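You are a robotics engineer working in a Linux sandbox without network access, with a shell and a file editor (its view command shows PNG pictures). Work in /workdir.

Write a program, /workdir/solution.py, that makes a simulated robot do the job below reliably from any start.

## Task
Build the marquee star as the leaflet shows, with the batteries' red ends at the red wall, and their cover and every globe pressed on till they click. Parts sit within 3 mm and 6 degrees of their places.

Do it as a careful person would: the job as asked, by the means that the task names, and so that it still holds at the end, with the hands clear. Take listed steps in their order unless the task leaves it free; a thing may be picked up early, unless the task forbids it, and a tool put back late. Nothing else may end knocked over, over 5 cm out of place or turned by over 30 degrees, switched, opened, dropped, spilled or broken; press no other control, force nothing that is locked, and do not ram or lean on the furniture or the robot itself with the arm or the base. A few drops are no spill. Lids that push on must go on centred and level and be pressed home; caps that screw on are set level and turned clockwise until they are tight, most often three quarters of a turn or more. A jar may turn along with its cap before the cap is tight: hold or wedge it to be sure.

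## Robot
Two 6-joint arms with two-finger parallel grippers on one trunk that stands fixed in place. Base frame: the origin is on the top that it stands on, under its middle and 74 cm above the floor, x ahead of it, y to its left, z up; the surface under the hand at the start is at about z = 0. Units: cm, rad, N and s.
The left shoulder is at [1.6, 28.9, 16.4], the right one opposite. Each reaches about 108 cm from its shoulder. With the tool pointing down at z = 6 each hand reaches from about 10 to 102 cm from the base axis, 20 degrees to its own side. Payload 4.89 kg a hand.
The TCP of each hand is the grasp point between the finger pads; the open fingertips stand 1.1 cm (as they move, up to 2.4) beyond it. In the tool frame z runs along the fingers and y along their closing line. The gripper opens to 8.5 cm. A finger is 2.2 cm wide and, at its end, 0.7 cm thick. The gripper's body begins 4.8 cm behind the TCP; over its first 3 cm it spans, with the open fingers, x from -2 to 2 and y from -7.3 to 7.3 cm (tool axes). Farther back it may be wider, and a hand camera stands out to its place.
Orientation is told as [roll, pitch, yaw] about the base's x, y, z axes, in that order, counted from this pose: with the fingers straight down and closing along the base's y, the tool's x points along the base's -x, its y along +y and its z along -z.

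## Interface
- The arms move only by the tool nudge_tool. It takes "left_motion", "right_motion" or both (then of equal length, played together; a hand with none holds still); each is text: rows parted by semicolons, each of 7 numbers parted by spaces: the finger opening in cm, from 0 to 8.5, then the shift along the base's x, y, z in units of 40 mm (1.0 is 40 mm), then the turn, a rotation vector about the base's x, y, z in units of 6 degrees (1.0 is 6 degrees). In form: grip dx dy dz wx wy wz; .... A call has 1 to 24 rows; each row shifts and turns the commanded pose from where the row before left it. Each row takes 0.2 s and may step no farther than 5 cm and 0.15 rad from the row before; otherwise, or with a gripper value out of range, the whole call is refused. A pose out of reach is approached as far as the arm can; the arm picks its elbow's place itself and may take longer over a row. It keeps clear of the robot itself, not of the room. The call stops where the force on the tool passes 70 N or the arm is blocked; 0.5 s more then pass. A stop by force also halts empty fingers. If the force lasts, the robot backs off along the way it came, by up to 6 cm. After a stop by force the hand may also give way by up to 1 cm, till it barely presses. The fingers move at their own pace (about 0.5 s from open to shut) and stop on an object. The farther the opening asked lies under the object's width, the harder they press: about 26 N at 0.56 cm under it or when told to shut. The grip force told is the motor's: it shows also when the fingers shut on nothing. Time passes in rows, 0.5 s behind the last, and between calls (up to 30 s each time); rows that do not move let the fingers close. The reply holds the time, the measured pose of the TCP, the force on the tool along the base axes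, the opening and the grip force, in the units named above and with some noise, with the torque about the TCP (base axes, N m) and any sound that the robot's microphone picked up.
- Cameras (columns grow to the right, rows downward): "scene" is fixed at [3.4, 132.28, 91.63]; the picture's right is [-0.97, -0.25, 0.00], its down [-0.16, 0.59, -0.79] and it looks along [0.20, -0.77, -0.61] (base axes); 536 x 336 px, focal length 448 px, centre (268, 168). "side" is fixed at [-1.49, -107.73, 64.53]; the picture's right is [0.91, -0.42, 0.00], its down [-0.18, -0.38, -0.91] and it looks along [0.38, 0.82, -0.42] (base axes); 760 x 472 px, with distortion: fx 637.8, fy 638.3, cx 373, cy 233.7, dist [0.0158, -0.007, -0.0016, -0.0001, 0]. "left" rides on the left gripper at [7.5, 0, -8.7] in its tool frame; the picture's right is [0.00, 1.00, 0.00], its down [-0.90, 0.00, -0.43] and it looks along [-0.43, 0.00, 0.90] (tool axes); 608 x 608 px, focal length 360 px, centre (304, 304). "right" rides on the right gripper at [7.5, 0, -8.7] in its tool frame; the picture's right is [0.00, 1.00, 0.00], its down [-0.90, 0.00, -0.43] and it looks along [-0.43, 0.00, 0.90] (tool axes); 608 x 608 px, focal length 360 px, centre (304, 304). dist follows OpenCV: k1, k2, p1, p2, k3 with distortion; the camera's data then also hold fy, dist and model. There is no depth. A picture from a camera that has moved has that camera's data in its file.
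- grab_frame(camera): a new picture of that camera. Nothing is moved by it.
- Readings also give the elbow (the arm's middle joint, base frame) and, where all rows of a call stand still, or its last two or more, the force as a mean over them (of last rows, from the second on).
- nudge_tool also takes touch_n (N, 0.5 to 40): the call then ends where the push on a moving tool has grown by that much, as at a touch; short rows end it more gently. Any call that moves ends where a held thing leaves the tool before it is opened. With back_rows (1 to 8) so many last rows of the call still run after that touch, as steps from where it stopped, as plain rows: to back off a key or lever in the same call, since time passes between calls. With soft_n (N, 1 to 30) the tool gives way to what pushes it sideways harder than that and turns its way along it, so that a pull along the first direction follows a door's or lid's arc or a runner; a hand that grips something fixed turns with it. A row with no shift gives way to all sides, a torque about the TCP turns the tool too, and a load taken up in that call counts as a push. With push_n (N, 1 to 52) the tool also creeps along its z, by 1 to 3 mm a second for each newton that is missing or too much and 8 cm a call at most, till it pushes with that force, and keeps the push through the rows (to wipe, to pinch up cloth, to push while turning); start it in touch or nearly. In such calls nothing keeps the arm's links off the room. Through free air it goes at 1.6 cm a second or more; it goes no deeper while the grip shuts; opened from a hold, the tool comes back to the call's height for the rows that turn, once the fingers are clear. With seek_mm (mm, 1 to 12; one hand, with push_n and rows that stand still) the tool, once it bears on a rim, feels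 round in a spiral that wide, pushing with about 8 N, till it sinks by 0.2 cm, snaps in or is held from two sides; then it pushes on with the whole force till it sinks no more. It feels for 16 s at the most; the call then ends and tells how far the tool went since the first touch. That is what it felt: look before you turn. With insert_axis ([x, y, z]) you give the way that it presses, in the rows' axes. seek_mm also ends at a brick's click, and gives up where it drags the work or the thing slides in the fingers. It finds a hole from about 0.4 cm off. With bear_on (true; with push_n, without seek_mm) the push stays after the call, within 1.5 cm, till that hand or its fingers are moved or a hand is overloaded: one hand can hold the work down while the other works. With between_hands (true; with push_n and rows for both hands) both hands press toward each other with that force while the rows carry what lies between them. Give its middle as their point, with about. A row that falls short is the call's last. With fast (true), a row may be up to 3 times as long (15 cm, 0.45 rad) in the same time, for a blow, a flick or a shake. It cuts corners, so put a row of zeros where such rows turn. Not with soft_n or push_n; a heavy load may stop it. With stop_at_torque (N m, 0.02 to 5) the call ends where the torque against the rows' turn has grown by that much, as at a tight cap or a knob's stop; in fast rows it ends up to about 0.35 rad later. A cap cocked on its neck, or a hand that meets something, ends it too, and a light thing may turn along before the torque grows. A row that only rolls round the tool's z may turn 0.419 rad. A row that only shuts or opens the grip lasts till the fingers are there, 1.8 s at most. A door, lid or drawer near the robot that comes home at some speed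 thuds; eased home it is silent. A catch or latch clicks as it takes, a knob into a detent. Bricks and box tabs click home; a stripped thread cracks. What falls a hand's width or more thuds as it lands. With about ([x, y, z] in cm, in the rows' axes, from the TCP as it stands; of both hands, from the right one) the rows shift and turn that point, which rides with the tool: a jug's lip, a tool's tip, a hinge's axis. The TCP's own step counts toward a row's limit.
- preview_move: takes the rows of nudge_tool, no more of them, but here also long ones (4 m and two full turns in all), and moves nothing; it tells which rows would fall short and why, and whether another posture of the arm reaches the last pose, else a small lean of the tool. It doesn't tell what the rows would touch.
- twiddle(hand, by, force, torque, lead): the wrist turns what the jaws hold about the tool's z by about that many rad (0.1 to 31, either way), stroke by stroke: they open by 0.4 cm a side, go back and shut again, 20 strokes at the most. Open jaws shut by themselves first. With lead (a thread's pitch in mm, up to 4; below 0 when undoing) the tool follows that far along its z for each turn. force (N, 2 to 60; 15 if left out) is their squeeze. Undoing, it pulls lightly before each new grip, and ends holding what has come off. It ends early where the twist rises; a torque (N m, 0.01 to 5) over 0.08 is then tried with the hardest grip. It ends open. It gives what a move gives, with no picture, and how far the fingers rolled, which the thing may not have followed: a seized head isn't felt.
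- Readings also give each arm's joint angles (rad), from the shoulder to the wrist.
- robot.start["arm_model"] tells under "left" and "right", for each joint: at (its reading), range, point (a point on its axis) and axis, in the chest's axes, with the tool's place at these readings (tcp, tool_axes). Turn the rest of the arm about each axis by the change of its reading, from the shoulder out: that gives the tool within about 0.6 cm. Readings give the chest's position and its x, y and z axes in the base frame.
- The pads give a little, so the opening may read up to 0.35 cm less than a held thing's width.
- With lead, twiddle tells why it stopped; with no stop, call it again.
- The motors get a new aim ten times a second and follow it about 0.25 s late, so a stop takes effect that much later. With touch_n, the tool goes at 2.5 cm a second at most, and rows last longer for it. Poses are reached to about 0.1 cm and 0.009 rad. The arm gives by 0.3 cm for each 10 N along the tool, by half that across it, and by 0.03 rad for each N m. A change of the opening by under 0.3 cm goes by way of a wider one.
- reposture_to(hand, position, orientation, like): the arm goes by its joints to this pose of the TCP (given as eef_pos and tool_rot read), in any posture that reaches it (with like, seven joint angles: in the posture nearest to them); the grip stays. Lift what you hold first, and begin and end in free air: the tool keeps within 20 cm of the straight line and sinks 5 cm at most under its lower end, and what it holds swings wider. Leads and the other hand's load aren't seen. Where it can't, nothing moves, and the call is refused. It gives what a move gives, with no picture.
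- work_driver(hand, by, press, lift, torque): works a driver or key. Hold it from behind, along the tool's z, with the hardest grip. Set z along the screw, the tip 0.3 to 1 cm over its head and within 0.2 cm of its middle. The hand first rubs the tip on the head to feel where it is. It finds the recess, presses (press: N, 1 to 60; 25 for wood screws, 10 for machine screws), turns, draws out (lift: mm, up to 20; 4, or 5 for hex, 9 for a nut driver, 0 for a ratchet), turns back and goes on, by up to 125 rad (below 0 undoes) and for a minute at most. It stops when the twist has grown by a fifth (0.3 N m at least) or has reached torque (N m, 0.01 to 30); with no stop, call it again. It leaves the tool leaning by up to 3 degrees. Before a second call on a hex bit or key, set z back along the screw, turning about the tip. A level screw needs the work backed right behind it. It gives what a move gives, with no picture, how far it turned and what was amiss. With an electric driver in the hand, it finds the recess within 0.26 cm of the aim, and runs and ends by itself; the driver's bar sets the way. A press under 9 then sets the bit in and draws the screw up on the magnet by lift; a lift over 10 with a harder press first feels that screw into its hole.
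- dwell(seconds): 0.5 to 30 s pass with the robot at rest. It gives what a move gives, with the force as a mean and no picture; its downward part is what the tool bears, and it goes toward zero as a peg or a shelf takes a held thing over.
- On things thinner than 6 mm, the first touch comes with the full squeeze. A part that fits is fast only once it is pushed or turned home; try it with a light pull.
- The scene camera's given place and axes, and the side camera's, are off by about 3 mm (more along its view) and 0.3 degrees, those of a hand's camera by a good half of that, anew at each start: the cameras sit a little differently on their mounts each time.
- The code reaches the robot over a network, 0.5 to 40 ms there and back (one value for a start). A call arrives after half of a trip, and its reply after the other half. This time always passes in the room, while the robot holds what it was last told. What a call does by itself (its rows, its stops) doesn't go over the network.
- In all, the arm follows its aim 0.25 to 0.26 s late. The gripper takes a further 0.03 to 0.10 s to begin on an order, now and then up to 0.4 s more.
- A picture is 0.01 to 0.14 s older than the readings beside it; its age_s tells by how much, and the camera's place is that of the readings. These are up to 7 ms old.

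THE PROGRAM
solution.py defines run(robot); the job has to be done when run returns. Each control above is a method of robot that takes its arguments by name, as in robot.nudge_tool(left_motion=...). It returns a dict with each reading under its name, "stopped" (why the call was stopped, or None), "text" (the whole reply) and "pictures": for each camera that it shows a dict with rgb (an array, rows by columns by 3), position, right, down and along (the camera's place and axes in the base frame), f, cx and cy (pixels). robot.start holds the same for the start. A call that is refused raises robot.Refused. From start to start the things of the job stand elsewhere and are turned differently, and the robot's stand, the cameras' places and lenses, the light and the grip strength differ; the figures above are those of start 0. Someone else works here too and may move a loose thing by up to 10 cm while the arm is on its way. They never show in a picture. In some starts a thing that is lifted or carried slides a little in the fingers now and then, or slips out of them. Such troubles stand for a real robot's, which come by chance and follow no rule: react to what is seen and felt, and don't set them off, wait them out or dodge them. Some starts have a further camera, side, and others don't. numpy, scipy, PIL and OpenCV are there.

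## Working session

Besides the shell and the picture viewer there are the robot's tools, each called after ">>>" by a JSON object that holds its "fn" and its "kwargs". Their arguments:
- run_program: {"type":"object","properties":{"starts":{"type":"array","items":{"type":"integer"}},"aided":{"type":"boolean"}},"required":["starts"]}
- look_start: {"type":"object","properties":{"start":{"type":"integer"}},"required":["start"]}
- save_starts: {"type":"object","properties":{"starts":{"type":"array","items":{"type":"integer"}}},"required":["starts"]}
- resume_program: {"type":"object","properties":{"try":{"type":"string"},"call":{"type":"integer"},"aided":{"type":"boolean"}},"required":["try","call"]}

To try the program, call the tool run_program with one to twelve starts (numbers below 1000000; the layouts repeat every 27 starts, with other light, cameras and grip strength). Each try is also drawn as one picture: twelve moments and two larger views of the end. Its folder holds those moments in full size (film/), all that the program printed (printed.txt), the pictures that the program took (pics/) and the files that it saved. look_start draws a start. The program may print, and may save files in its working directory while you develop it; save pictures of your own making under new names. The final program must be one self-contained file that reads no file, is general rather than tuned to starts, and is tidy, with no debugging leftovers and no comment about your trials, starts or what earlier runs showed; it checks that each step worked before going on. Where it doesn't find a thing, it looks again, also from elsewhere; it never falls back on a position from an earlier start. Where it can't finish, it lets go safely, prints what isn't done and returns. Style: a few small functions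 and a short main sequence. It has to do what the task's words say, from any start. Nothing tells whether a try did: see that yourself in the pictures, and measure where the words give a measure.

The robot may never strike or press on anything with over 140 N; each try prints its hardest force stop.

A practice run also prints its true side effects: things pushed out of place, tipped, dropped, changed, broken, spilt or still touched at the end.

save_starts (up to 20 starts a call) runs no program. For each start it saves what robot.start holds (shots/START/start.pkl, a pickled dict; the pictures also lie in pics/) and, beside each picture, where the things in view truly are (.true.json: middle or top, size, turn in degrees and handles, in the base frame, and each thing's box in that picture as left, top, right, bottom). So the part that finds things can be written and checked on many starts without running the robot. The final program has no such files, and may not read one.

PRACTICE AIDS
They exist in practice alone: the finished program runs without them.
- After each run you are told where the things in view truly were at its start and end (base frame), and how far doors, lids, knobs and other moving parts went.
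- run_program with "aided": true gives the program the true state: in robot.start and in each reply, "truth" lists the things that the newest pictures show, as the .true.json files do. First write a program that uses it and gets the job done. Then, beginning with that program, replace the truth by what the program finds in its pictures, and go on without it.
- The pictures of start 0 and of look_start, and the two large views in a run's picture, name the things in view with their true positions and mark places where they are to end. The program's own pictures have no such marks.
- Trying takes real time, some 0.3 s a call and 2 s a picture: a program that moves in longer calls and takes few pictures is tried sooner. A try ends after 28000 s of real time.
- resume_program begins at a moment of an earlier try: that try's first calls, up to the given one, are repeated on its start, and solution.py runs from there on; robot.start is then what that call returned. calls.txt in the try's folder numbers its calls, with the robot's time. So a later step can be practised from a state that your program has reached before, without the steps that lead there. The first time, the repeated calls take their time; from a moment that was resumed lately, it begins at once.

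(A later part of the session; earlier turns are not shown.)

```bash
cd /workdir && cat src/c_vision.py src/d_find.py
```

```text
# ---------------------------------------------------------------- seeing

CELL = 0.25
GRID = np.mgrid[-10:82:CELL, -66:86:CELL].transpose(1, 2, 0)
BRIGHT, TEALNESS = np.array([0.33, 0.34, 0.33]), np.array([-1.0, 1.0, 0.0])
CONTRAST = np.array([[0.3, 1.2, 0], [0.3, -1.2, -1.2], [0.3, 0, 1.2]])
# Colours, as the logarithms of purple over green and of red over blue, counted from the mat's
MAT, PINK, GREY, WOOD, RED, GREEN, TEAL, HIDDEN = range(8)
TINTS = [(MAT, 0, 0), (PINK, 0.14, 0.23), (PINK, -0.02, 0.17), (GREY, -0.22, 0.09), (GREY, -0.22, 0.02),
         (WOOD, -0.28, 0.37), (RED, 0.25, 0.5), (RED, 0.02, 0.45), (GREEN, -0.58, 0.04), (TEAL, -0.48, -0.2)]


class Camera:
    """What is learnt about a hand camera: how it sits on its mount, and how it shows the mat."""

    def __init__(self):
        self.mount, self.calibrated = np.zeros(6), False
        self.mat = np.array([0.2, -0.06])


class View:
    """One picture of a hand camera, with a colour label for each pixel."""

    def __init__(self, picture, camera, opening):
        self.camera, self.rgb = camera, picture['rgb'].astype(np.float32)
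        self.f, self.middle = picture['f'], np.array([picture['cx'], picture['cy']]) - 0.5
        self.given = np.array(picture['position']), np.array([picture[k] for k in ('right', 'down', 'along')])
        self.set_mount(camera.mount)
        red, green, blue = np.log(cv2.GaussianBlur(self.rgb, (0, 0), 0.8) + 3).transpose(2, 0, 1)
        tint = np.dstack([(red + blue) / 2 - green, (red - blue) / 2])
        purple = (abs(tint - camera.mat) < [0.11, 0.13]).all(2)
        if purple.mean() > 0.1:
            camera.mat = np.median(tint[purple], axis=0)
        misses = [((tint - np.float32(camera.mat + shift)) ** 2).sum(2) for _, *shift in TINTS]
        self.painted = np.uint8([label for label, *_ in TINTS])[np.argmin(misses, 0)]
        self.glare = (self.rgb[..., 0] > 230) & np.isin(self.painted, (MAT, GREY))
        self.painted[self.glare] = GREY
        self.colour = self.painted.copy()
        inner = 12.7 * opening - 6
        finger = np.array([[inner, 323], [inner + 70, 328], [inner + 110, 395], [310, 415], [310, 610],
                           [0, 610], [0, 515], [inner, 515]])
        for side in (-1, 1):
            self.hide(finger * [side, 1] + [self.middle[0], 0])

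    def hide(self, polygon):
        cv2.fillPoly(self.colour, [np.int32(polygon)], HIDDEN)

    def only(self, *colours):
        """The same view, bright in these colours and black elsewhere."""
        view = copy.copy(self)
        view.rgb = np.float32(100 * ndimage.binary_dilation(np.isin(self.painted, colours)))[..., None].repeat(3, 2)
        return view

    def set_mount(self, mount):
        position, axes = self.given
        self.eye, self.axes = position + mount[:3] @ axes, cv2.Rodrigues(mount[3:])[0] @ axes

    def pixel(self, points):
        seen = (points - self.eye) @ self.axes.T
        return self.middle + self.f * seen[..., :2] / np.maximum(seen[..., 2:], 0.1)

    def on_level(self, point, z):
        """Where the line of sight through a point meets the level z."""
        return self.eye + (point - self.eye) * (z - self.eye[2]) / (point[..., 2:] - self.eye[2])

    def ray(self, pixels):
        return np.c_[(pixels - self.middle) / self.f, np.ones(len(pixels))] @ self.axes

    def colour_at(self, points):
        pixels = np.float32(self.pixel(np.atleast_3d(points.T).T).clip(-9, 9999))
        found = cv2.remap(self.colour, pixels, None, cv2.INTER_NEAREST, borderValue=HIDDEN)
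        return found.reshape(points.shape[:-1])

    def share(self, points, *colours):
        return np.isin(self.colour_at(points), colours).mean()

    def apart(self, points, centre):
        """How far the line of sight through each of the points passes from centre."""
        sight = (points - self.eye) / np.linalg.norm(points - self.eye, axis=1)[:, None]
        return np.linalg.norm(np.cross(centre - self.eye, sight), axis=1)

    def from_above(self, z):
        return self.colour_at(np.dstack([GRID, np.full(GRID.shape[:2], z)]))

    def edges(self, points, tangents, reach, shade):
        """The best edge within reach pixels across each outline point: its place, normal and strength.

        With a shade (weights of red, green and blue), only edges count where it falls to the right."""
        at = self.pixel(points)
        along = self.pixel(points + 1e-3 * tangents) - at
        along /= np.linalg.norm(along, axis=1)[:, None] + 1e-12
        across = np.c_[-along[:, 1], along[:, 0]]
        steps = np.arange(-reach - 2, reach + 2.1, 0.25)
        line = at[:, None] + steps[:, None] * across[:, None]
        profile = sum(cv2.remap(self.rgb, np.float32(line + k * along[:, None]), None, cv2.INTER_LINEAR)
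                      for k in (-1, 0, 1)) / 3
        slope = ndimage.gaussian_filter1d(profile, 3, axis=1, order=1) * 4
        slope = np.linalg.norm(slope @ CONTRAST, axis=2) if shade is None else -slope @ shade
        best = (slope * np.exp(-0.3 * (steps / reach) ** 2))[:, 7:-7].argmax(1) + 7
        before, peak, after = (slope[np.arange(len(at)), best + k] for k in (-1, 0, 1))
        shift = steps[best] + 0.25 * np.clip((before - after) / (2 * (before - 2 * peak + after) - 1e-9), -1, 1)
        return at + shift[:, None] * across, across, np.where(abs(steps[best]) <= reach, peak, 0)


def rim_outline(view, pose):
    """Both edges of the body's rim, without the faint one above a wall that faces the camera."""
    outer, outer_way = along_edges(RIM_OUTSIDE, 0.4)
    inner, inner_way = along_edges(RIM_INSIDE, 0.4)
    eye = (view.eye - pose[:3]) @ turned(*pose[3:])
    sharp = np.cross(outer_way, eye - outer)[:, 2] > 0
    return np.vstack([outer[sharp], inner]), np.vstack([outer_way[sharp], -inner_way])


def face_outline(view, pose):
    return along_edges(FACE, 0.3)


def ball_outline(view, pose):
    sight = (view.eye - pose[:3]) @ turned(*pose[3:])
    sine = BALL / np.linalg.norm(sight)
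    return along_edges(circle(BALL * np.sqrt(1 - sine ** 2), BALL * sine, 96) @ facing(sight).T, 0.08)


def hull_outline(corners, spacing=0.1):
    """The outline of a convex thing with these corners."""
    def outline(view, pose):
        hull = cv2.convexHull(np.float32(view.pixel(placed(corners, pose))), clockwise=True, returnPoints=False)
        return along_edges(corners[hull[:, 0]], spacing)
    return outline


def battery_outline(view, pose):
    """The outline, and the upper part of the red band's edge."""
    hull, hull_way = hull_outline(BATTERY)(view, pose)
    band, band_way = along_edges(BAND, 0.06)
    upper = band[:, 2] > 0.4
    return np.vstack([hull, band[upper]]), np.vstack([hull_way, band_way[upper]])


def globe_outline(view, pose):
    """The outlines of the ball and of the neck, as far as each leaves the other free."""
    ball, ball_way = ball_outline(view, pose)
    neck, neck_way = hull_outline(NECK, 0.06)(view, pose)
    free = np.r_[view.apart(placed(ball, pose), placed([0, 0, -1.5], pose)) > 0.78,
                 view.apart(placed(neck, pose), pose[:3]) > BALL + 0.06]
    return np.vstack([ball, neck])[free], np.vstack([ball_way, neck_way])[free]


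def fit(views, outline, guess, spread, reaches=(5, 3, 2), shade=None, mount=()):
    """Fits an outline to the pictures' edges; gives the pose and the share of the outline in sight that agrees.

    spread tells how far each number may be off, 0 for a fixed one; with spreads for the camera's mount, it is fitted too."""
    size, spread = len(guess), np.r_[spread, mount]
    start = np.r_[guess, views[0].camera.mount]
    free, values = np.flatnonzero(spread), start.copy()

    def misses(numbers):
        values[free] = numbers
        result = []
        for view, own, found, across in sightings:
            if len(mount):
                view.set_mount(values[size:])
            result.append(((view.pixel(placed(own, values[:size])) - found) * across).sum(1))
        miss = np.concatenate(result) / 0.5
        return np.r_[np.sign(miss) * np.sqrt(np.log1p(miss ** 2)), (numbers - start[free]) / spread[free]]

    for reach in reaches:
        sightings, count = [], 0
        for view in views:
            own, tangents = outline(view, values[:size])
            points = placed(own, values[:size])
            found, across, strength = view.edges(points, tangents @ turned(*values[3:size]).T, reach, shade)
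            shown = view.colour_at(points) != HIDDEN
            keep = shown & (strength > 2.5)
            sightings.append((view, own[keep], found[keep], across[keep]))
            count += shown.sum()
        best = least_squares(misses, values[free], method='lm', x_scale=spread[free], ftol=1e-4)
        agreeing = (abs(misses(best.x)[:-len(free)]) < 1.2).sum()
    views[0].camera.mount = values[size:]
    return values[:size], agreeing / max(count, 30)


def share_from_above(views, colours, z):
    """For each cell of the table, the share of the views of it that show one of the colours."""
    maps = np.array([view.from_above(z) for view in views])
    seen = (maps != HIDDEN).sum(0)
    return np.float32(np.where(seen, np.isin(maps, colours).sum(0) / np.maximum(seen, 1), 0.4))


def matches(image, corners, yaws, margin, least):
    """Places [x, y, yaw], best first, where the polygon is filled in the map and its margin is empty."""
    size = int((np.linalg.norm(corners, axis=1).max() + margin) / CELL) + 2
    scores = []
    for yaw in yaws:
        inside = np.zeros((2 * size + 1,) * 2, np.uint8)
        cv2.fillPoly(inside, [np.int32(np.round((corners @ turned(yaw).T)[:, 1::-1] / CELL + size))], 1)
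        around = (ndimage.distance_transform_edt(1 - inside) * CELL <= margin) & (inside == 0)
        scores.append(cv2.filter2D(image, -1, np.float32(inside / inside.sum() - around / around.sum())))
    best, which = np.max(scores, 0), np.argmax(scores, 0)
    peaks = np.argwhere((best == ndimage.maximum_filter(best, 9)) & (best > least))
    return [np.r_[GRID[i, j], yaws[which[i, j]]] for i, j in sorted(peaks, key=lambda p: -best[tuple(p)])]


# ---------------------------------------------------------------- finding

@dataclass
class Leaflet:
    """The leaflet's easel: the middle of its front edge on the table, and the direction in which it leans."""
    pose: np.ndarray

    def own(self, point):
        return (point[:2] - self.pose[:2]) @ turned(self.pose[3])[:2, :2]

    def covers(self, point):
        x, y = self.own(point)
        return x > 0 and abs(y) < LEAFLET_SIZE[1] / 2 + 0.5

    def pushed_off(self, point, margin):
        """The nearest point before or beside the easel that keeps this margin."""
        x, y = self.own(point)
        half = LEAFLET_SIZE[1] / 2 + margin
        if x > -margin and abs(y) < half:
            x, y = (-margin, y) if x + margin < half - abs(y) else (x, np.sign(y) * half)
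        return placed([x, y, 0], self.pose)[:2]

    def solid(self):
        depth, width, height = LEAFLET_SIZE
        back, side, up = np.mgrid[0:depth:1.0, -width / 2:width / 2 + 0.1:1.0, 0:height:1.0]
        inside = up <= back * np.tan(deg(63))
        shell = np.stack([back, side, up], -1)[inside & ~ndimage.binary_erosion(inside)]
        return spheres(placed(shell, self.pose), 0.5)


def find_leaflet(views):
    """The leaflet has a straight front edge on the mat, and teal stars on the slope behind it."""
    covered = np.float32(share_from_above(views, [MAT], 0) < 0.45)
    front = box_corners(8, LEAFLET_SIZE[1]) + [4, 0, 0]
    up, side = np.mgrid[1:10:0.5, -20:20:0.5].reshape(2, -1)
    for x, y, yaw in matches(covered, front, deg(np.arange(-40, 41, 2)), 2.5, 0.3):
        pose = np.array([x, y, 0, yaw, 0])
        colours = np.array([view.colour_at(placed(np.c_[up / 2, side, up], pose)) for view in views])
        seen = (colours != HIDDEN).sum()
        if np.isin(colours, [GREY, TEAL]).sum() > 0.8 * seen and (colours == TEAL).sum() > 0.015 * seen:
            return Leaflet(np.r_[placed([-0.5, 0, 0], pose), yaw, 0])
    raise Trouble('the leaflet is not in sight')


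def stars(views, colour, z):
    """Rough poses of large stars of this colour, the best first."""
    found = matches(share_from_above(views, [colour], z), FACE, deg(np.arange(0, 72, 3)), 3, 0.45)
    return [np.array([x, y, z, yaw, 0]) for x, y, yaw in found]


def fit_rim(views, guess, reaches=(10, 5, 2), mount=()):
    return fit(views, rim_outline, at_height(guess, RIM), [0.5, 0.5, 0, 0.03, 0], reaches, BRIGHT, mount)


def red_wall_yaw(views, star):
    """Of the body's five turns, the one that has the red wall on its right; None if that is not in sight."""
    wall = np.array([[x, -2.8, z] for x in np.linspace(-2.2, 2.2, 12) for z in (1.8, 2.1, 2.39)])
    yaws = star[3] + np.arange(5) * 2 * PI / 5
    red = [sum(view.share(placed(wall, [*star[:2], 0, yaw, 0]), RED) for view in views) for yaw in yaws]
    return yaws[np.argmax(red)] if max(red) > 0.3 else None


def globe_pose(view, centre, colours):
    """Tells by its neck and its height whether a globe stands or lies, and which way."""
    spots = np.vstack([circle(r, z, 10) for r in (0.25, 0.55) for z in (-1.3, -1.6, -1.9)])
    flanks = np.array([[0, side, z] for side in (-1.05, 1.05) for z in (-1.3, -1.6, -1.9)] + [[0, 0, -2.8]])

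    def evidence(pose):
        neck = placed(spots, pose)
        shown = (2 * np.isin(view.colour_at(neck), colours) - 1)[view.apart(neck, centre) > BALL + 0.06].sum()
        return shown - (30 * view.share(placed(flanks, pose), *colours) + 5 if pose[4] else 0)

    yaws = deg(np.arange(0, 360, 4))
    scores = np.array([evidence(np.r_[centre, yaw, LYING]) for yaw in yaws])
    if scores.max() <= evidence(np.r_[centre, 0, 0]) + 50 * np.clip(centre[2] - 1.65, -0.4, 0.4):
        return np.r_[centre, 0, 0]
    pose = np.r_[centre, bearing(np.exp((scores - scores.max()) / 5) @ heading(yaws)), LYING]
    return fit([view], globe_outline, pose, [0, 0, 0, 0.2, 0], (4, 2))[0]


def find_globes(view):
    pink = ndimage.binary_fill_holes(ndimage.binary_opening((view.colour == PINK) | view.glare, iterations=2))
    for mask in (pink, view.colour == GREY):
        depth = cv2.distanceTransform(np.uint8(mask), cv2.DIST_L2, 5)
        peaks, count = ndimage.label((depth == ndimage.maximum_filter(depth, 9)) & (depth > 5))
        for row, column in ndimage.center_of_mass(depth, peaks, range(1, count + 1)):
            ray = view.ray(np.array([[column, row]]))[0]
            distance = view.f * BALL / (depth[round(row), round(column)] + 0.5)
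            level = (2.2 - view.eye[2]) / min(ray[2], -1e-3)
            if not 0.7 < distance / level < 1.3 or level > 60:
                continue
            guess = np.r_[view.eye + ray * np.clip(distance, 0.7 * level, 1.05 * level), 0, 0]
            pose, quality = fit([view], ball_outline, guess, [3, 3, 3, 0, 0], (4, 2, 1.5))
            inside = pose[:3] + np.vstack([circle(r, 0, 16) for r in (0.5, 0.8, 1.1)]) @ view.axes
            around = pose[:3] + circle(1.7) @ view.axes
            name, colours = ('pink globe', [PINK, RED]) if view.share(inside, PINK) > 0.2 else ('white globe', [GREY])
            if quality > 0.65 and view.share(inside, GREY, *colours) > 0.85 and view.share(around, HIDDEN) < 0.2:
                yield Part(name, globe_pose(view, pose[:3], colours), quality)


def fit_battery(view, guess, spread):
    """Fits a battery, roughly by its colours and then by its edges. It counts only with its band at the right end."""
    rough, _ = fit([view.only(GREEN, RED)], hull_outline(BATTERY), guess, spread * np.r_[1, 1, 0, 1, 0], (14, 7, 3), BRIGHT)
    pose, quality = fit([view], battery_outline, rough, spread, (4, 2))
    body, band = (placed(np.mgrid[a:b:0.1, -0.5:0.51:0.1, 0.5:0.6].reshape(3, -1).T, pose) for a, b in ((-2, 1), (1.6, 2.2)))
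    return pose, quality * (min(view.share(body, GREEN), view.share(band, RED)) > 0.35)


def find_batteries(view):
    labels, count = ndimage.label(ndimage.binary_closing(view.colour == GREEN))
    for label in np.flatnonzero(np.bincount(labels.flat)[1:] > 100) + 1:
        points = view.on_level(view.eye + view.ray(np.argwhere(labels == label)[:, ::-1]), 0.725)
        middle, way = points.mean(0), np.linalg.eigh(np.cov(points.T))[1][:, 2]
        ends = [view.share(middle + np.linspace(1.6, 3.0, 8)[:, None] * sign * way, RED) for sign in (1, -1)]
        way = way * np.sign(ends[0] - ends[1])
        if max(ends) > 0.2 and 0.7 < np.std(points @ way) < 1.8:
            pose, quality = fit_battery(view, np.r_[middle + 0.5 * way, bearing(way), 0], [1, 1, 0, 0.2, 0])
            if quality > 0.5:
                yield Part('battery', pose, quality)


def find_covers(view):
    grey = share_from_above([view], [GREY], 0.3)
    for x, y, yaw in matches(grey, COVER[4:], deg(np.arange(0, 180, 10)), 0.8, 0.5)[:3]:
        fits = [fit([view], hull_outline(COVER), [x, y, 0.3, yaw + turn, 0], [1, 1, 0.5, 0.2, 0], (8, 4, 2))
                for turn in (0, PI / 2)]
        pose, quality = max(fits, key=lambda result: result[1])
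        if quality > 0.87 and view.share(placed(along_edges(COVER[4:], 0.3)[0], pose), HIDDEN) < 0.25:
            yield Part('cover', pose, quality)


def find_faces(view):
    for guess in stars([view], TEAL, 0.4)[:1]:
        pose, quality = fit([view], face_outline, guess, [1, 1, 0.5, 0.1, 0], (10, 5, 2), TEALNESS)
        if quality > 0.7:
            yield Part('face', pose, quality)


FINDERS = {'battery': find_batteries, 'cover': find_covers, 'face': find_faces,
           'white globe': find_globes, 'pink globe': find_globes}
```

```bash
cd /workdir && cat src/e_bench.py
```

```text
# ---------------------------------------------------------------- the table

class Bench:
    """The two arms, and what is known of the things on the table."""

    def __init__(self, robot):
        self.left, self.right = Arm(robot, 'left'), Arm(robot, 'right')
        self.leaflet = self.star = self.free = None
        self.loose, self.done, self.surveys = [], [], 0

    def park(self, arm):
        place = arm.station(*PARKING[arm.side], z=CARRY_HEIGHT + 2 if arm.hold else SURVEY_HEIGHT)
        if gap(arm.aim, place) > 2 or abs(arm.aim[4]) > 0.05:
            arm.travel(place, self.leaflet)

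    def make_way(self, arm):
        self.park(self.left if arm is self.right else self.right)

    def travel(self, arm, goal):
        self.make_way(arm)
        arm.travel(goal, self.leaflet)

    def reaches(self, arm, goal, *beyond):
        self.make_way(arm)
        return arm.reaches([*arm.route(goal, self.leaflet), *beyond])

    def look_from(self, arm, poses):
        views = []
        for pose in poses:
            if self.reaches(arm, pose):
                self.travel(arm, pose)
                views.append(arm.look())
        if not views:
            raise Trouble(f'the {arm.side} hand has no place to look from')
        return views

    def survey(self):
        """Finds everything anew, each time from somewhat other places."""
        shift = np.array([4, -3, 25, 0]) * ((self.surveys + 1) % 3 - 1)
        self.surveys += 1
        views = [view for arm in (self.left, self.right)
                 for view in self.look_from(arm, [arm.station(*place + shift) for place in STATIONS[arm.side]])]
        self.leaflet = find_leaflet(views)
        self.sight_star(self.right, self.rough_star(views), views)
        self.loose, self.free = [], np.zeros(GRID.shape[:2], np.uint8)
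        self.note(views)

    def has(self, name):
        return any(step.name == name for step in self.done)

    def rough_star(self, views):
        found = stars(views, TEAL, 4) if self.has('face') else stars(views, GREY, RIM)
        for pose in found:
            if not self.leaflet.covers(pose):
                return pose
        raise Trouble('the body is not in sight')

    def sight_star(self, arm, around, others=()):
        """Looks at the body from three sides. The first time, that also shows how the camera sits on its mount."""
        x, y = self.leaflet.pushed_off(around[:2], 11)
        views = self.look_from(arm, [arm.station(x, y, turn, z=z) for turn, z in ((-100, 20), (0, 14), (110, 17))])
        others = [view for view in others if view.camera is arm.camera]
        star, quality = fit_rim(views, self.rough_star(views + others), (14, 8, 4))
        if not arm.camera.calibrated:
            star, quality = fit_rim(views + others, star, (4, 2, 2), [0.17] * 3 + [0.003] * 3)
            arm.camera.calibrated = quality > 0.6
            arm.camera.mount *= arm.camera.calibrated
        if quality <= 0.6:
            raise Trouble('the body is not clear to see')
        yaw = None if self.has('cover') else red_wall_yaw(views, star)
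        if yaw is None and not self.done:
            raise Trouble('the red wall is not in sight')
        star[3] = self.star[3] + wrap(star[3] - self.star[3], 2 * PI / 5) if yaw is None else yaw
        self.star = at_height(star, 0)

    def place_of(self, step):
        return np.r_[placed(step.pose[:3], self.star), self.star[3] + step.pose[3], 0]

    def is_loose(self, part):
        """Whether a sighting can be a loose part, and no print on the leaflet or piece of the star."""
        taken = [self.place_of(step) for step in self.done if step.name == part.name]
        taken += [self.star] if part.name == 'cover' else []
        return (-0.7 < part.pose[2] < 8 and not self.leaflet.covers(part.pose)
                and all(gap(part.pose, place) > 1.2 for place in taken))

    def note(self, views):
        """Enters the bare mat and the loose parts that these pictures show, and gives those parts back."""
        finders = dict.fromkeys(FINDERS[step.name] for step in STEPS if step not in self.done)
        found = [(part.quality / np.linalg.norm(part.pose[:3] - view.eye), part)
                 for view in views for finder in finders for part in finder(view) if self.is_loose(part)]
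        found = [part for _, part in sorted(found, key=lambda entry: entry[0])]
        for part in found:
            self.loose = [old for old in self.loose if gap(old.pose, part.pose) > 1.2 + (old.name == part.name) * 0.4]
            self.loose.append(part)
        for view in views:
            self.free |= ndimage.binary_opening(view.from_above(0) == MAT, iterations=2)
        for solid in self.solids():
            hull = cv2.convexHull(np.int32((solid[:, :2] - GRID[0, 0])[:, ::-1] / CELL))
            cv2.polylines(cv2.fillConvexPoly(self.free, hull, 1), [hull], True, 1, int(3 / CELL))
        return found

    def solids(self, without=None):
        """The body and the parts, each as spheres."""
        things = [(BODY, self.star), *[(KINDS[step.name].solid, self.place_of(step)) for step in self.done],
                  *[(KINDS[part.name].solid, part.pose) for part in self.loose if part is not without]]
        return [np.c_[placed(solid[:, :3], pose), solid[:, 3]] for solid, pose in things]

    def obstacles(self, around, without=None):
        """All that stands near a place, as spheres. Whatever else covers the mat is taken to be as high as the rack."""
        cells = GRID[::2, ::2][self.free[::2, ::2] == 0]
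        cells = cells[(gap(cells, around) < 9) & (around[2] < 1.7)]
        tall = np.vstack([self.leaflet.solid(), *self.solids(without)])
        return np.vstack([tall[gap(tall, around) < 30], np.c_[cells, np.tile([1.1, 0], (len(cells), 1))]])

    def free_spots(self, arm, radius):
        """Places on the hand's side of the table where a part can be put down and gripped again, the best first."""
        spots = GRID[::4, ::4].reshape(-1, 2)
        room = ndimage.distance_transform_edt(self.free)[::4, ::4].ravel() * CELL + 1.5
        room = np.minimum(room, KDTree(np.vstack([self.leaflet.solid(), *self.solids()])[:, :2]).query(spots)[0])
        merit = np.minimum(room - radius, 7) - 0.08 * gap(spots, arm.aim)
        handy = (abs(gap(spots, arm.base) - 46) < 16) & (spots[:, 0] > 15) & (room > radius + 1)
        for _ in range(5):
            if handy.any():
                spot = spots[np.argmax(np.where(handy, merit, -np.inf))]
                handy &= gap(spots, spot) > 10
                yield spot


# ---------------------------------------------------------------- planning

def clearance(pose, opening, obstacles):
    """How near the hand comes to the spheres on its way along the fingers to this pose."""
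    half = opening / 2
    blocks = np.array([  # from x, to x, half the width in y, front end in z
        [-1.1, 1.1, half + 0.8, FINGERTIP], [-1.4, 1.4, half + 1.6, FINGERTIP - 1.5], [-2, 2, half + 3.3, -1.4],
        [-2, 2, 7.3, -4], [-6, 3.75, 4, -7.3], [3, 9.5, 2, -7], [-5, 5, 5, -14]])[..., None]
    x, y, z = ((obstacles[:, :3] - pose[:3]) @ tool_axes(pose)).T
    outside = np.maximum([np.maximum(blocks[:, 0] - x, x - blocks[:, 1]), abs(y) - blocks[:, 2], z - blocks[:, 3]], 0)
    return (np.linalg.norm(outside, axis=0) - obstacles[:, 3]).min(initial=9)


@dataclass
class Option:
    """A pose that the hand could take, with the opening that it needs there."""
    cost: float
    pose: np.ndarray
    opening: float
    obstacles: np.ndarray
    hold: Hold = None
    part: Part = None


def choose(bench, arm, options, purpose):
    """The option within reach that is best by its own cost, its clearance and the wrist's twist."""
    ranked = []
    for option in options:
        pose = arm.wound(option.pose)
        room = clearance(pose, option.opening, option.obstacles) if arm.at_ease(pose) else -1
        if room >= 0:
            cost = option.cost + 14 * max(0, 0.6 - room) ** 2 + 0.1 * abs(arm.twist(pose))
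            ranked.append(replace(option, cost=cost, pose=pose))
    for option in sorted(ranked, key=lambda option: option.cost)[:80]:
        if bench.reaches(arm, backed(option.pose, 8), option.pose):
            return option
    raise Trouble(f'there is no way to {purpose}')


def seat_poses(bench, hold, step):
    place, turns = bench.place_of(step), KINDS[step.name].turns
    return [hold.hand_pose(place[:3], place[3] + 2 * PI * k / turns) for k in range(turns)]


def grasps(bench, arm, part, step):
    """The ways to grip a part. Unless the hand is upright and in line with it, it has to be put down and gripped again."""
    kind, lying = KINDS[part.name], part.pose[4] > 0
    obstacles = bench.obstacles(part.pose, part)
    count = max(kind.turns, 4)
    for index, pitch in itertools.product(range(count), deg([0, 15, -15, 27, -27, 36, -36, 45, -45])):
        turn = 2 * PI * index / count
        crosswise = bool((count == 4 or lying) and abs(np.sin(turn)) > 0.6)
        point = placed([0, 0, -0.35 if lying and crosswise else kind.grip], part.pose)
        depth = min(0.9, (kind.room - 0.2 - 1.1 * abs(np.sin(pitch))) / np.cos(pitch))
        pose = backed(np.r_[point, part.pose[3] - turn, pitch], FINGERTIP - depth)
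        offset = (part.pose[:3] - pose[:3]) @ tool_axes(pose)
        hold = Hold(part.name, kind.widths[crosswise], offset, turn, pitch, kind.rest, not (lying or crosswise or pitch))
        hold.ready = hold.ready and any(arm.at_ease(seat) for seat in seat_poses(bench, hold, step))
        cost = 2.5 * (not hold.ready) + 0.5 * crosswise + abs(pitch) + 0.02 * gap(pose, arm.aim) + 3 * (1 - part.quality)
        if lying:
            righted = pitch - LYING * np.cos(turn)
            if index % (count // 2) == 0 and abs(righted) < deg(47):
                hold.lean, cost = righted, cost + 1.5 * abs(righted) - 1
            else:
                hold.rest, cost = BALL, cost + 3
        yield Option(cost, pose, hold.width + 1.2, obstacles, hold, part)
        yield Option(cost + 0.7, pose, hold.width + 0.6, obstacles, hold, part)
```

```bash
cd /workdir && cat src/f_steps.py; cat dev/dbg.py
```

```text
# ---------------------------------------------------------------- working

def pick(bench, arm, step):
    """Goes to a part for this step, makes sure of its place from close by, and lifts it."""
    seen = []
    for _ in range(6):
        options = [option for part in bench.loose if part.name == step.name for option in grasps(bench, arm, part, step)]
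        best = choose(bench, arm, options, f'grip a {step.name}')
        above = backed(best.pose, 7 + KINDS[step.name].radius)
        sure = best.part in seen and gap(above, arm.aim) < 6
        arm.grip = best.opening
        bench.travel(arm, above)
        bench.loose.remove(best.part)
        if sure:
            return grip(arm, best.pose, best.hold)
        seen = bench.note([arm.look()])
    raise Trouble(f'no {step.name} is clear to see')


def take_hold(arm, hold):
    opening = arm.grip
    arm.set_grip(0)
    if not KINDS[hold.name].widths[0] - 0.5 < arm.opening < hold.width + 0.35:
        arm.set_grip(opening)
        raise Trouble(f'the fingers missed the {hold.name}')
    arm.hold = hold


def grip(arm, pose, hold):
    if not (arm.move(backed(pose, 1.2), step=1, rest=2, touch_n=6) and arm.move(pose, step=0.3, touch_n=5)):
        arm.move(at_height(arm.aim, arm.pos[2] + 0.2))
        if arm.pos[2] > pose[2] + 1.6:
            raise Trouble(f'something is in the way to the {hold.name}')
    take_hold(arm, hold)
    arm.withdraw()


def release(arm, pose):
    """Lets go of the held part where it touches down, at about this pose."""
    if arm.move(at_height(pose, pose[2] + 1.2), step=1, touch_n=6):
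        arm.move(at_height(pose, pose[2] - 0.8), step=0.1, touch_n=2)
    arm.let_go()
    arm.withdraw()


def put_down(bench, arm):
    """Stands the held part on a free spot."""
    hold, options = arm.hold, []
    for rank, spot in enumerate(bench.free_spots(arm, KINDS[hold.name].radius)):
        origin = np.r_[spot, hold.rest]
        obstacles = bench.obstacles(origin)
        options += [Option(0.5 * rank, hold.hand_pose(origin, yaw), hold.width + 1, obstacles, hold,
                           Part(hold.name, np.r_[origin, yaw, LYING * (hold.rest == BALL)]))
                    for yaw in deg(np.arange(0, 360, 24))]
    best = choose(bench, arm, options, f'put the {hold.name} down')
    bench.travel(arm, backed(best.pose, 8))
    release(arm, best.pose)
    bench.loose.append(best.part)


def fetch(bench, arm, step):
    """Ends with a part for this step in a grip in which it can be fitted."""
    for _ in range(4):
        pick(bench, arm, step)
        if arm.hold.ready:
            return
        put_down(bench, arm)
    raise Trouble(f'the {step.name} can only be gripped askew')


def fit_held(view, name, guess):
    if name == 'battery':
        return fit_battery(view, guess, [0.3, 0.3, 0.05, 0.01, 0.01])
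    if name == 'cover':
        return fit([view], hull_outline(COVER), guess, [0.3, 0.3, 0.1, 0.02, 0.02], (8, 4, 2))
    if name == 'face':
        return fit([view], face_outline, guess, [0.5, 0.5, 0.2, 0.05, 0.03], (16, 8, 4, 2), TEALNESS)
    pose, quality = fit([view], globe_outline, np.r_[guess, 0], [0.2, 0.2, 0.15, 0, 0.04, 0.04], (8, 4, 2))
    return np.r_[placed([0, 0, -NECK_END], pose) + [0, 0, NECK_END], pose[3:5]], quality


def measure_hold(view, arm):
    """Corrects arm.hold by what the picture shows between the fingers."""
    hold, yaw = arm.hold, bearing(arm.axes[:, 1]) - PI / 2
    pose, quality = None, 0
    for down, along in itertools.product((0, 0.35, 0.7), (0, -0.35, 0.35, -0.7, 0.7)):
        guess = np.r_[arm.pos + arm.axes @ (hold.offset + [along, 0, down]), yaw + hold.turn, 0]
        pose, quality = max((pose, quality), fit_held(view, hold.name, guess), key=lambda result: result[1])
        if quality > 0.9:
            break
    if quality < 0.6:
        raise Trouble(f'the {hold.name} sits badly in the fingers')
    hold.offset, hold.turn = (pose[:3] - arm.pos) @ arm.axes, pose[3] - yaw
    if hold.name == 'face':
        view.hide(view.pixel(placed(FACE, pose)))


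def lower(arm, seat, kind):
    """Lowers the held part in small steps till it is firmly home or stuck; tells whether it has entered its place."""
    for _ in range(36):
        inside = arm.pos[2] < seat[2] + kind.entry
        limit = TOUCH if not inside else HARD if kind.clicks and not arm.clicked else FIRM
        if arm.push > limit or arm.pos[2] < seat[2] - 0.6:
            break
        if not inside:
            arm.trim()
        arm.send([at_height(arm.aim if inside else seat, arm.aim[2] - 0.12)] * 3)
    return inside


def press(arm, seat, kind):
    """Brings the held part down on its seat, and tells whether it is home."""
    arm.clicked = False
    for attempt in range(3):
        if not arm.move(at_height(seat, seat[2] + kind.entry + 1.1), step=1, rest=2, touch_n=6):
            return False
        inside = lower(arm, seat, kind)
        if not inside and attempt == 2:
            arm.send([arm.aim] * 5, push_n=FIRM, seek_mm=2)
            inside = lower(arm, seat, kind)
        if inside:
            return arm.clicked if kind.clicks else arm.push > TOUCH
    return False


def insert(bench, arm, step):
    """Lines the held part up with its place, both seen in one picture, and fits it."""
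    def seat():
        options = [Option(0, pose, arm.opening + 1, bench.leaflet.solid()) for pose in seat_poses(bench, hold, step)]
        return choose(bench, arm, options, f'bring the {step.name} to its place').pose

    hold, kind = arm.hold, KINDS[step.name]
    for _ in range(5):
        bench.travel(arm, at_height(seat(), CARRY_HEIGHT))
        view = arm.look()
        measure_hold(view, arm)
        star, quality = fit_rim([view], bench.star)
        if quality < 0.5:
            bench.sight_star(bench.right, bench.star)
            continue
        bench.star = at_height(star, 0)
        if press(arm, seat(), kind):
            arm.let_go()
            if arm.clicked or not kind.clicks:
                bench.done.append(step)
                return arm.withdraw()
            take_hold(arm, hold)
    raise Trouble(f'the {step.name} does not go home')


def carry_out(bench, step):
    """Does one step of the leaflet. After a failed attempt it frees the hand and looks at everything again."""
    arm = bench.left if step.name == 'face' else bench.right
    for attempt in range(6):
        try:
            if arm.hold:
                put_down(bench, arm)
            if attempt or not bench.surveys:
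                bench.survey()
            if not arm.camera.calibrated:
                bench.sight_star(arm, bench.star)
            fetch(bench, arm, step)
            return insert(bench, arm, step)
        except Trouble as trouble:
            print(f'Fitting a {step.name}: {trouble}.')


def stand_clear(bench):
    for arm in (bench.right, bench.left):
        with contextlib.suppress(Trouble):
            if arm.hold:
                put_down(bench, arm)
        with contextlib.suppress(Trouble):
            if arm.hold:
                release(arm, at_height(arm.aim, 2.5))
            bench.park(arm)


def run(robot):
    bench = Bench(robot)
    for step in STEPS:
        carry_out(bench, step)
        if step not in bench.done:
            break
    stand_clear(bench)
    missing = [step.name for step in STEPS if step not in bench.done]
    print('Not fitted: ' + ', '.join(missing) + '.' if missing else 'The star is built.')


# ---- development trace
import time as _t, traceback as _tb, pickle as _pk
np.set_printoptions(suppress=True, precision=2, linewidth=200)
_F = open('trace.txt', 'w'); _S = dict(n=0, pic=0, t=0, truth=[], t0=_t.time())
def _log(*a): print('%4d %4.0f' % (_S['n'], _S['t']), *a, file=_F, flush=True)
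class _Robot:
    def __init__(s, r): s.r = r; s.start = r.start; s.Refused = r.Refused
    def __getattr__(s, k):
        def call(**kw):
            _S['n'] += 1; out = getattr(s.r, k)(**kw); _S['t'] = out.get('t', _S['t'])
            if k == 'grab_frame':
                _S['pic'] += 1; _S['lastpic'] = out['pictures'][kw['camera']]; _S['truth'] = out.get('truth', [])
            if k == 'preview_move' and 'every row' not in out['text']: _S.setdefault('why', []).append(out['text'].split('(row')[-1][:45])
            if k == 'nudge_tool':
                side = 'left' if 'left_motion' in kw else 'right'
                heard = [l for l in out['text'].split('\n') if 'heard' in l or 'seek' in l or 'spiral' in l]
                o = {a: b for a, b in kw.items() if 'motion' not in a}
                if _S.get('low') is not None and not o and not out['stopped']: _S['low'].append('%+.2f,%+.2f,%+.1f z%.2f/%.0f%s' % (*(np.array(out[side + '_eef_pos']) - _S['seat'][:3])[:2], np.degrees(wrap(out[side + '_tool_rot'][2] - _S['seat'][3])), out[side + '_eef_pos'][2] - _S['seat'][2], out[side + '_contact_force'][2], ' '.join(heard)[6:]))
                elif o or out['stopped'] or heard or 'out of reach' in out['text']:
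                    _log('   nudge', side[0], o, np.array(out[side + '_eef_pos']), 'F', np.array(out[side + '_contact_force']).round(1), 'op', out[side + '_opening'], str(out['stopped'] or '')[:70] + (' SHORT ' + out['text'].split('out of reach')[1][:90] if 'out of reach' in out['text'] else ''), ' '.join(heard)[:160])
            return out
        return call
def _wrap(name, after=None, before=None):
    f = globals()[name]
    def g(*a, **k):
        if before: before(*a, **k)
        r = f(*a, **k)
        if after: after(r, *a, **k)
        return r
    globals()[name] = g
def _d(p): return np.r_[p[:3], np.degrees(p[3:])]
_wrap('carry_out', before=lambda b, s: _log('STEP', STEPS.index(s), s.name, 'real %.0f' % (_t.time() - _S['t0'])))
_wrap('choose', lambda r, b, a, o, p: _log('  choose', p, 'cost %.2f' % r.cost, _d(r.pose), 'clear %.2f' % clearance(r.pose, r.opening, r.obstacles), *((_d(r.part.pose), 'q%.2f' % r.part.quality, 'ready' if r.hold.ready else 'RELAY lean %.0f' % np.degrees(r.hold.lean)) if r.part else ())) if 'bring' not in p else None)
_wrap('fit_rim', lambda r, v, g, *a: _log('  rim', len(v), _d(r[0]), 'moved', _d(r[0] - g)[[0, 1, 3]], 'q%.2f' % r[1], *([v[0].camera.mount * [1, 1, 1, 57, 57, 57]] if len(a) > 1 else [])))
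_H = []
_wrap('fit_held', lambda r, *a: _H.append(r))
def _mh(v, a): _H.clear(); _S['old'] = (a.hold.offset.copy(), a.hold.turn); a.hold.name in ('battery', 'cover', 'face') and _pk.dump((a.pos, a.axes, a.opening, a.hold.name, a.hold.offset, a.hold.turn, a.camera.mount, a.camera.mat, _S['lastpic']), open('held_%03d.pkl' % _S['n'], 'wb'))
_wrap('measure_hold', lambda r, v, a: _log('  held', a.hold.offset, 'change', a.hold.offset - _S['old'][0], 'turn %.2f' % np.degrees(a.hold.turn - _S['old'][1]), 'q%.2f/%d' % (max(h[1] for h in _H), len(_H)), 'pitch %.1f' % np.degrees(max(_H, key=lambda h: h[1])[0][4])), _mh)
_wrap('press', lambda r, a, s, k: _log('  pressed', r, 'off', a.pos - s[:3], 'yaw %.2f' % np.degrees(wrap(bearing(a.axes[:, 1]) - PI / 2 - s[3]))), lambda a, s, k: _log('  seat', _d(s)))
def _lb(a, s, k): _S['low'] = []; _S['seat'] = s
def _la(r, a, s, k): _log('  lower', r, ' | '.join(_S['low'])); _S['low'] = None
_wrap('lower', _la, _lb)
_sg = Arm.set_grip
def _setgrip(s, o): _sg(s, o); o or _log('   shut', s.opening, s.pos)
Arm.set_grip = _setgrip
_sv = Bench.survey
def _survey(s):
    _sv(s); _log('  leaflet', _d(s.leaflet.pose), 'star', _d(s.star), 'real %.0f' % (_t.time() - _S['t0']))
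    _log('  loose', '; '.join('%s %s %.2f' % (p.name[:5], _d(p.pose).round(1), p.quality) for p in sorted(s.loose, key=lambda p: p.name)))
    cv2.imwrite('free_%d.png' % s.surveys, np.uint8(s.free[::-1, ::-1]) * 255)
Bench.survey = _survey
_ti = Trouble.__init__
def _tr(s, *a): _log('TROUBLE', *a, *(_S.get('why', [])[-2:] if 'no way' in a[0] else ())); _ti(s, *a)
Trouble.__init__ = _tr
_run = run
def run(robot):
    try: _run(_Robot(robot))
    except Exception: _log(_tb.format_exc()); raise
    _log('END pics', _S['pic'], 'real %.0f' % (_t.time() - _S['t0']))
```

```bash
cd /workdir && ls runs | tail -20; cat runs/024_start59/trace.txt | cut -c1-260 | tail -50; ls runs/024_start59 runs/024_start59/film
```

```text
016_start10
017_start1
018_start1
019_start27
019_start29
019_start32
019_start46
019_start51
019_start52
020_start51
021_start51
022_start51
023_start51
024_start54
024_start56
024_start58
024_start59
024_start62
024_start78
024_start79
 132  218   lower True -0.01,-0.05,-0.2 z2.05/-0 | +0.04,-0.02,-0.1 z1.89/1 | -0.07,+0.05,-0.1 z1.80/-0 | -0.04,-0.06,-0.2 z1.67/0 | -0.03,-0.05,-0.2 z1.57/-0 | +0.04,-0.01,+0.2 z1.40/-1 | -0.01,+0.07,+0.2 z1.29/-0 | +0.02,+0.00,+0.2 z1.19/-1 | +0.02,-0.03,+0.
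 132  218   pressed True off [ 0.05  0.01 -0.01] yaw -0.18
 135  222 STEP 2 cover real 407
 136  222   choose grip a cover cost 3.64 [ 13.05 -26.74   2.78  64.61  15.  ] clear 6.00 [ 12.79 -27.3    0.07  64.61   0.  ] q1.00 RELAY lean 15
 139  227   choose grip a cover cost 2.87 [ 12.84 -26.45   3.14  64.73  15.  ] clear 5.99 [ 12.58 -27.01   0.44  64.73   0.  ] q1.00 RELAY lean 15
 141  234    nudge r {'touch_n': 6} [ 12.99 -26.1    4.39] F [-0.4  0.4 -0.1] op 2.35  
 142  236    nudge r {'touch_n': 5} [ 12.9  -26.39   3.26] F [0.1 0.  1. ] op 2.35  
 143  237    shut 1.21 [ 12.91 -26.39   3.16]
 145  239   choose put the cover down cost 0.02 [16.41  0.46  3.   48.   15.  ] clear 3.37 [16.   0.   0.3 48.   0. ] q1.00 RELAY lean 15
 147  246    nudge r {'touch_n': 6} [16.44  0.59  4.24] F [-0.3 -0.2  0.1] op 1.21  
 148  249    nudge r {'touch_n': 2} [16.46  0.48  3.19] F [-0.2  0.3 -0.4] op 1.21 stopped in row 13 (right hand): the force on the tool changed by as mu 
 151  252   choose grip a cover cost 0.06 [16.   0.   2.8 48.   0. ] clear 4.04 [16.   0.   0.3 48.   0. ] q1.00 ready
 154  254   choose grip a cover cost 0.02 [15.94 -0.    2.76 47.73  0.  ] clear 4.08 [15.94 -0.    0.26 47.73  0.  ] q1.00 ready
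 156  261    nudge r {'touch_n': 6} [15.89  0.03  3.98] F [0.1 1.1 0.2] op 2.38  
 157  263    nudge r {'touch_n': 5} [15.93 -0.04  2.75] F [0.8 0.3 0.9] op 2.38  
 158  264    shut 1.21 [15.93 -0.04  2.74]
 162  269   held [-0.16  0.05  2.52] change [-0.16  0.05  0.02] turn -0.06 q0.99/1 pitch 0.4
 162  269   rim 1 [37.78  4.57  4.72  2.07  0.  ] moved [-0.27 -0.08 -0.04] q0.92
 163  269   seat [37.84  4.41  5.27 92.13  0.  ]
 164  272    nudge r {'touch_n': 6} [37.79  4.41  6.92] F [-0.3 -0.2  0.4] op 1.21  
 182  292   lower True -0.05,+0.00,-0.1 z1.65/-0 | +0.10,-0.06,-0.1 z1.45/0 | -0.03,+0.01,-0.1 z1.34/-0 | +0.06,+0.03,+0.4 z1.24/0 | -0.01,+0.02,-0.1 z1.13/0 | -0.03,+0.02,-0.1 z1.03/0 | -0.01,+0.04,-0.1 z0.90/1 | -0.03,+0.01,-0.1 z0.78/-0 | -0.03,-0.05,+0.3 z
 182  292   pressed True off [ 0.01 -0.01 -0.08] yaw 0.29
 185  296 STEP 3 face real 546
 198  326   rim 3 [37.84  4.46  4.72  2.29  0.  ] moved [ 0.34 -0.04 -0.71] q0.48
 198  326   rim 3 [37.82  4.47  4.72  2.25  0.  ] moved [-0.01  0.01 -0.05] q0.97 [ 0.01 -0.13  0.19  0.13 -0.   -0.01]
 207  326   choose grip a face cost 3.53 [ 28.2   38.49   3.33 -10.63  15.  ] clear 9.00 [27.65 38.59  0.63 61.37  0.  ] q1.00 RELAY lean 15
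 218  332   choose grip a face cost 2.93 [27.93 39.09  3.11 61.4  15.  ] clear 9.00 [27.66 38.6   0.4  61.4   0.  ] q1.00 RELAY lean 15
 229  339   choose grip a face cost 2.91 [27.92 39.1   3.11 61.4  15.  ] clear 9.00 [27.66 38.62  0.4  61.4   0.  ] q1.00 RELAY lean 15
 231  350    nudge l {'touch_n': 6} [28.11 39.31  4.43] F [-0.9 -0.2  0.2] op 4.64  
 232  352    nudge l {'touch_n': 5} [28.07 39.08  3.28] F [-0.3  0.5 -0.3] op 4.64  
 233  353    shut 3.42 [28.05 39.08  3.28]
 235  355   choose put the face down cost 0.00 [36.5  40.22  3.1  24.   15.  ] clear 9.00 [36.  40.   0.4 24.   0. ] q1.00 RELAY lean 15
 237  362    nudge l {'touch_n': 6} [36.34 40.22  4.44] F [ 0.1 -0.5 -0.8] op 3.37  
 238  364    nudge l {'touch_n': 2} [36.39 40.23  4.16] F [ 0.   0.6 -0.6] op 3.37 stopped in row 5 (left hand): the force on the tool changed by as much 
 241  366   choose grip a face cost 0.04 [36.  40.   2.9 24.   0. ] clear 9.00 [36.  40.   0.4 24.   0. ] q1.00 ready
 244  368   choose grip a face cost 0.00 [35.95 40.02  2.89 24.04  0.  ] clear 9.00 [35.95 40.02  0.39 24.04  0.  ] q1.00 ready
 246  380    nudge l {'touch_n': 6} [35.89 40.03  3.96] F [ 0.7 -0.3  0.3] op 4.58  
 247  381    nudge l {'touch_n': 5} [35.92 40.04  2.84] F [-0.3  0.6 -0.9] op 4.58  
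 248  382    shut 3.39 [35.87 40.01  2.85]
 252  389   held [-0.11 -0.04  3.16] change [-0.11 -0.04  0.66] turn 0.09 q1.00/1 pitch -0.3
 252  389   rim 1 [37.81  4.47  4.72  2.28  0.  ] moved [-0.01  0.    0.03] q0.83
 253  389   seat [ 37.81   4.59   7.16 -69.81   0.  ]
 254  391    nudge l {'touch_n': 6} [37.8   4.53  9.05] F [-1.3 -0.6 -0.2] op 0.0 stopped in row 5 (left hand): the held thing left the tool; the comman 
 254  391 TROUBLE the face left the fingers
 287  440 TROUBLE the body is not in sight
 324  498 TROUBLE the right hand has no place to look from
 361  556 TROUBLE the right hand has no place to look from
 395  614 TROUBLE the body is not in sight
 432  672 TROUBLE the right hand has no place to look from
 433  680 END pics 78 real 1290
runs/024_start59:
calls.txt
film
film.png
free_1.png
held_055.pkl
held_109.pkl
held_162.pkl
held_252.pkl
pics
printed.txt
solution.py
trace.txt

runs/024_start59/film:
00_0s.png
01_32s.png
02_60s.png
03_110s.png
04_136s.png
05_175s.png
06_234s.png
07_293s.png
08_369s.png
09_463s.png
10_576s.png
11_680s.png
```

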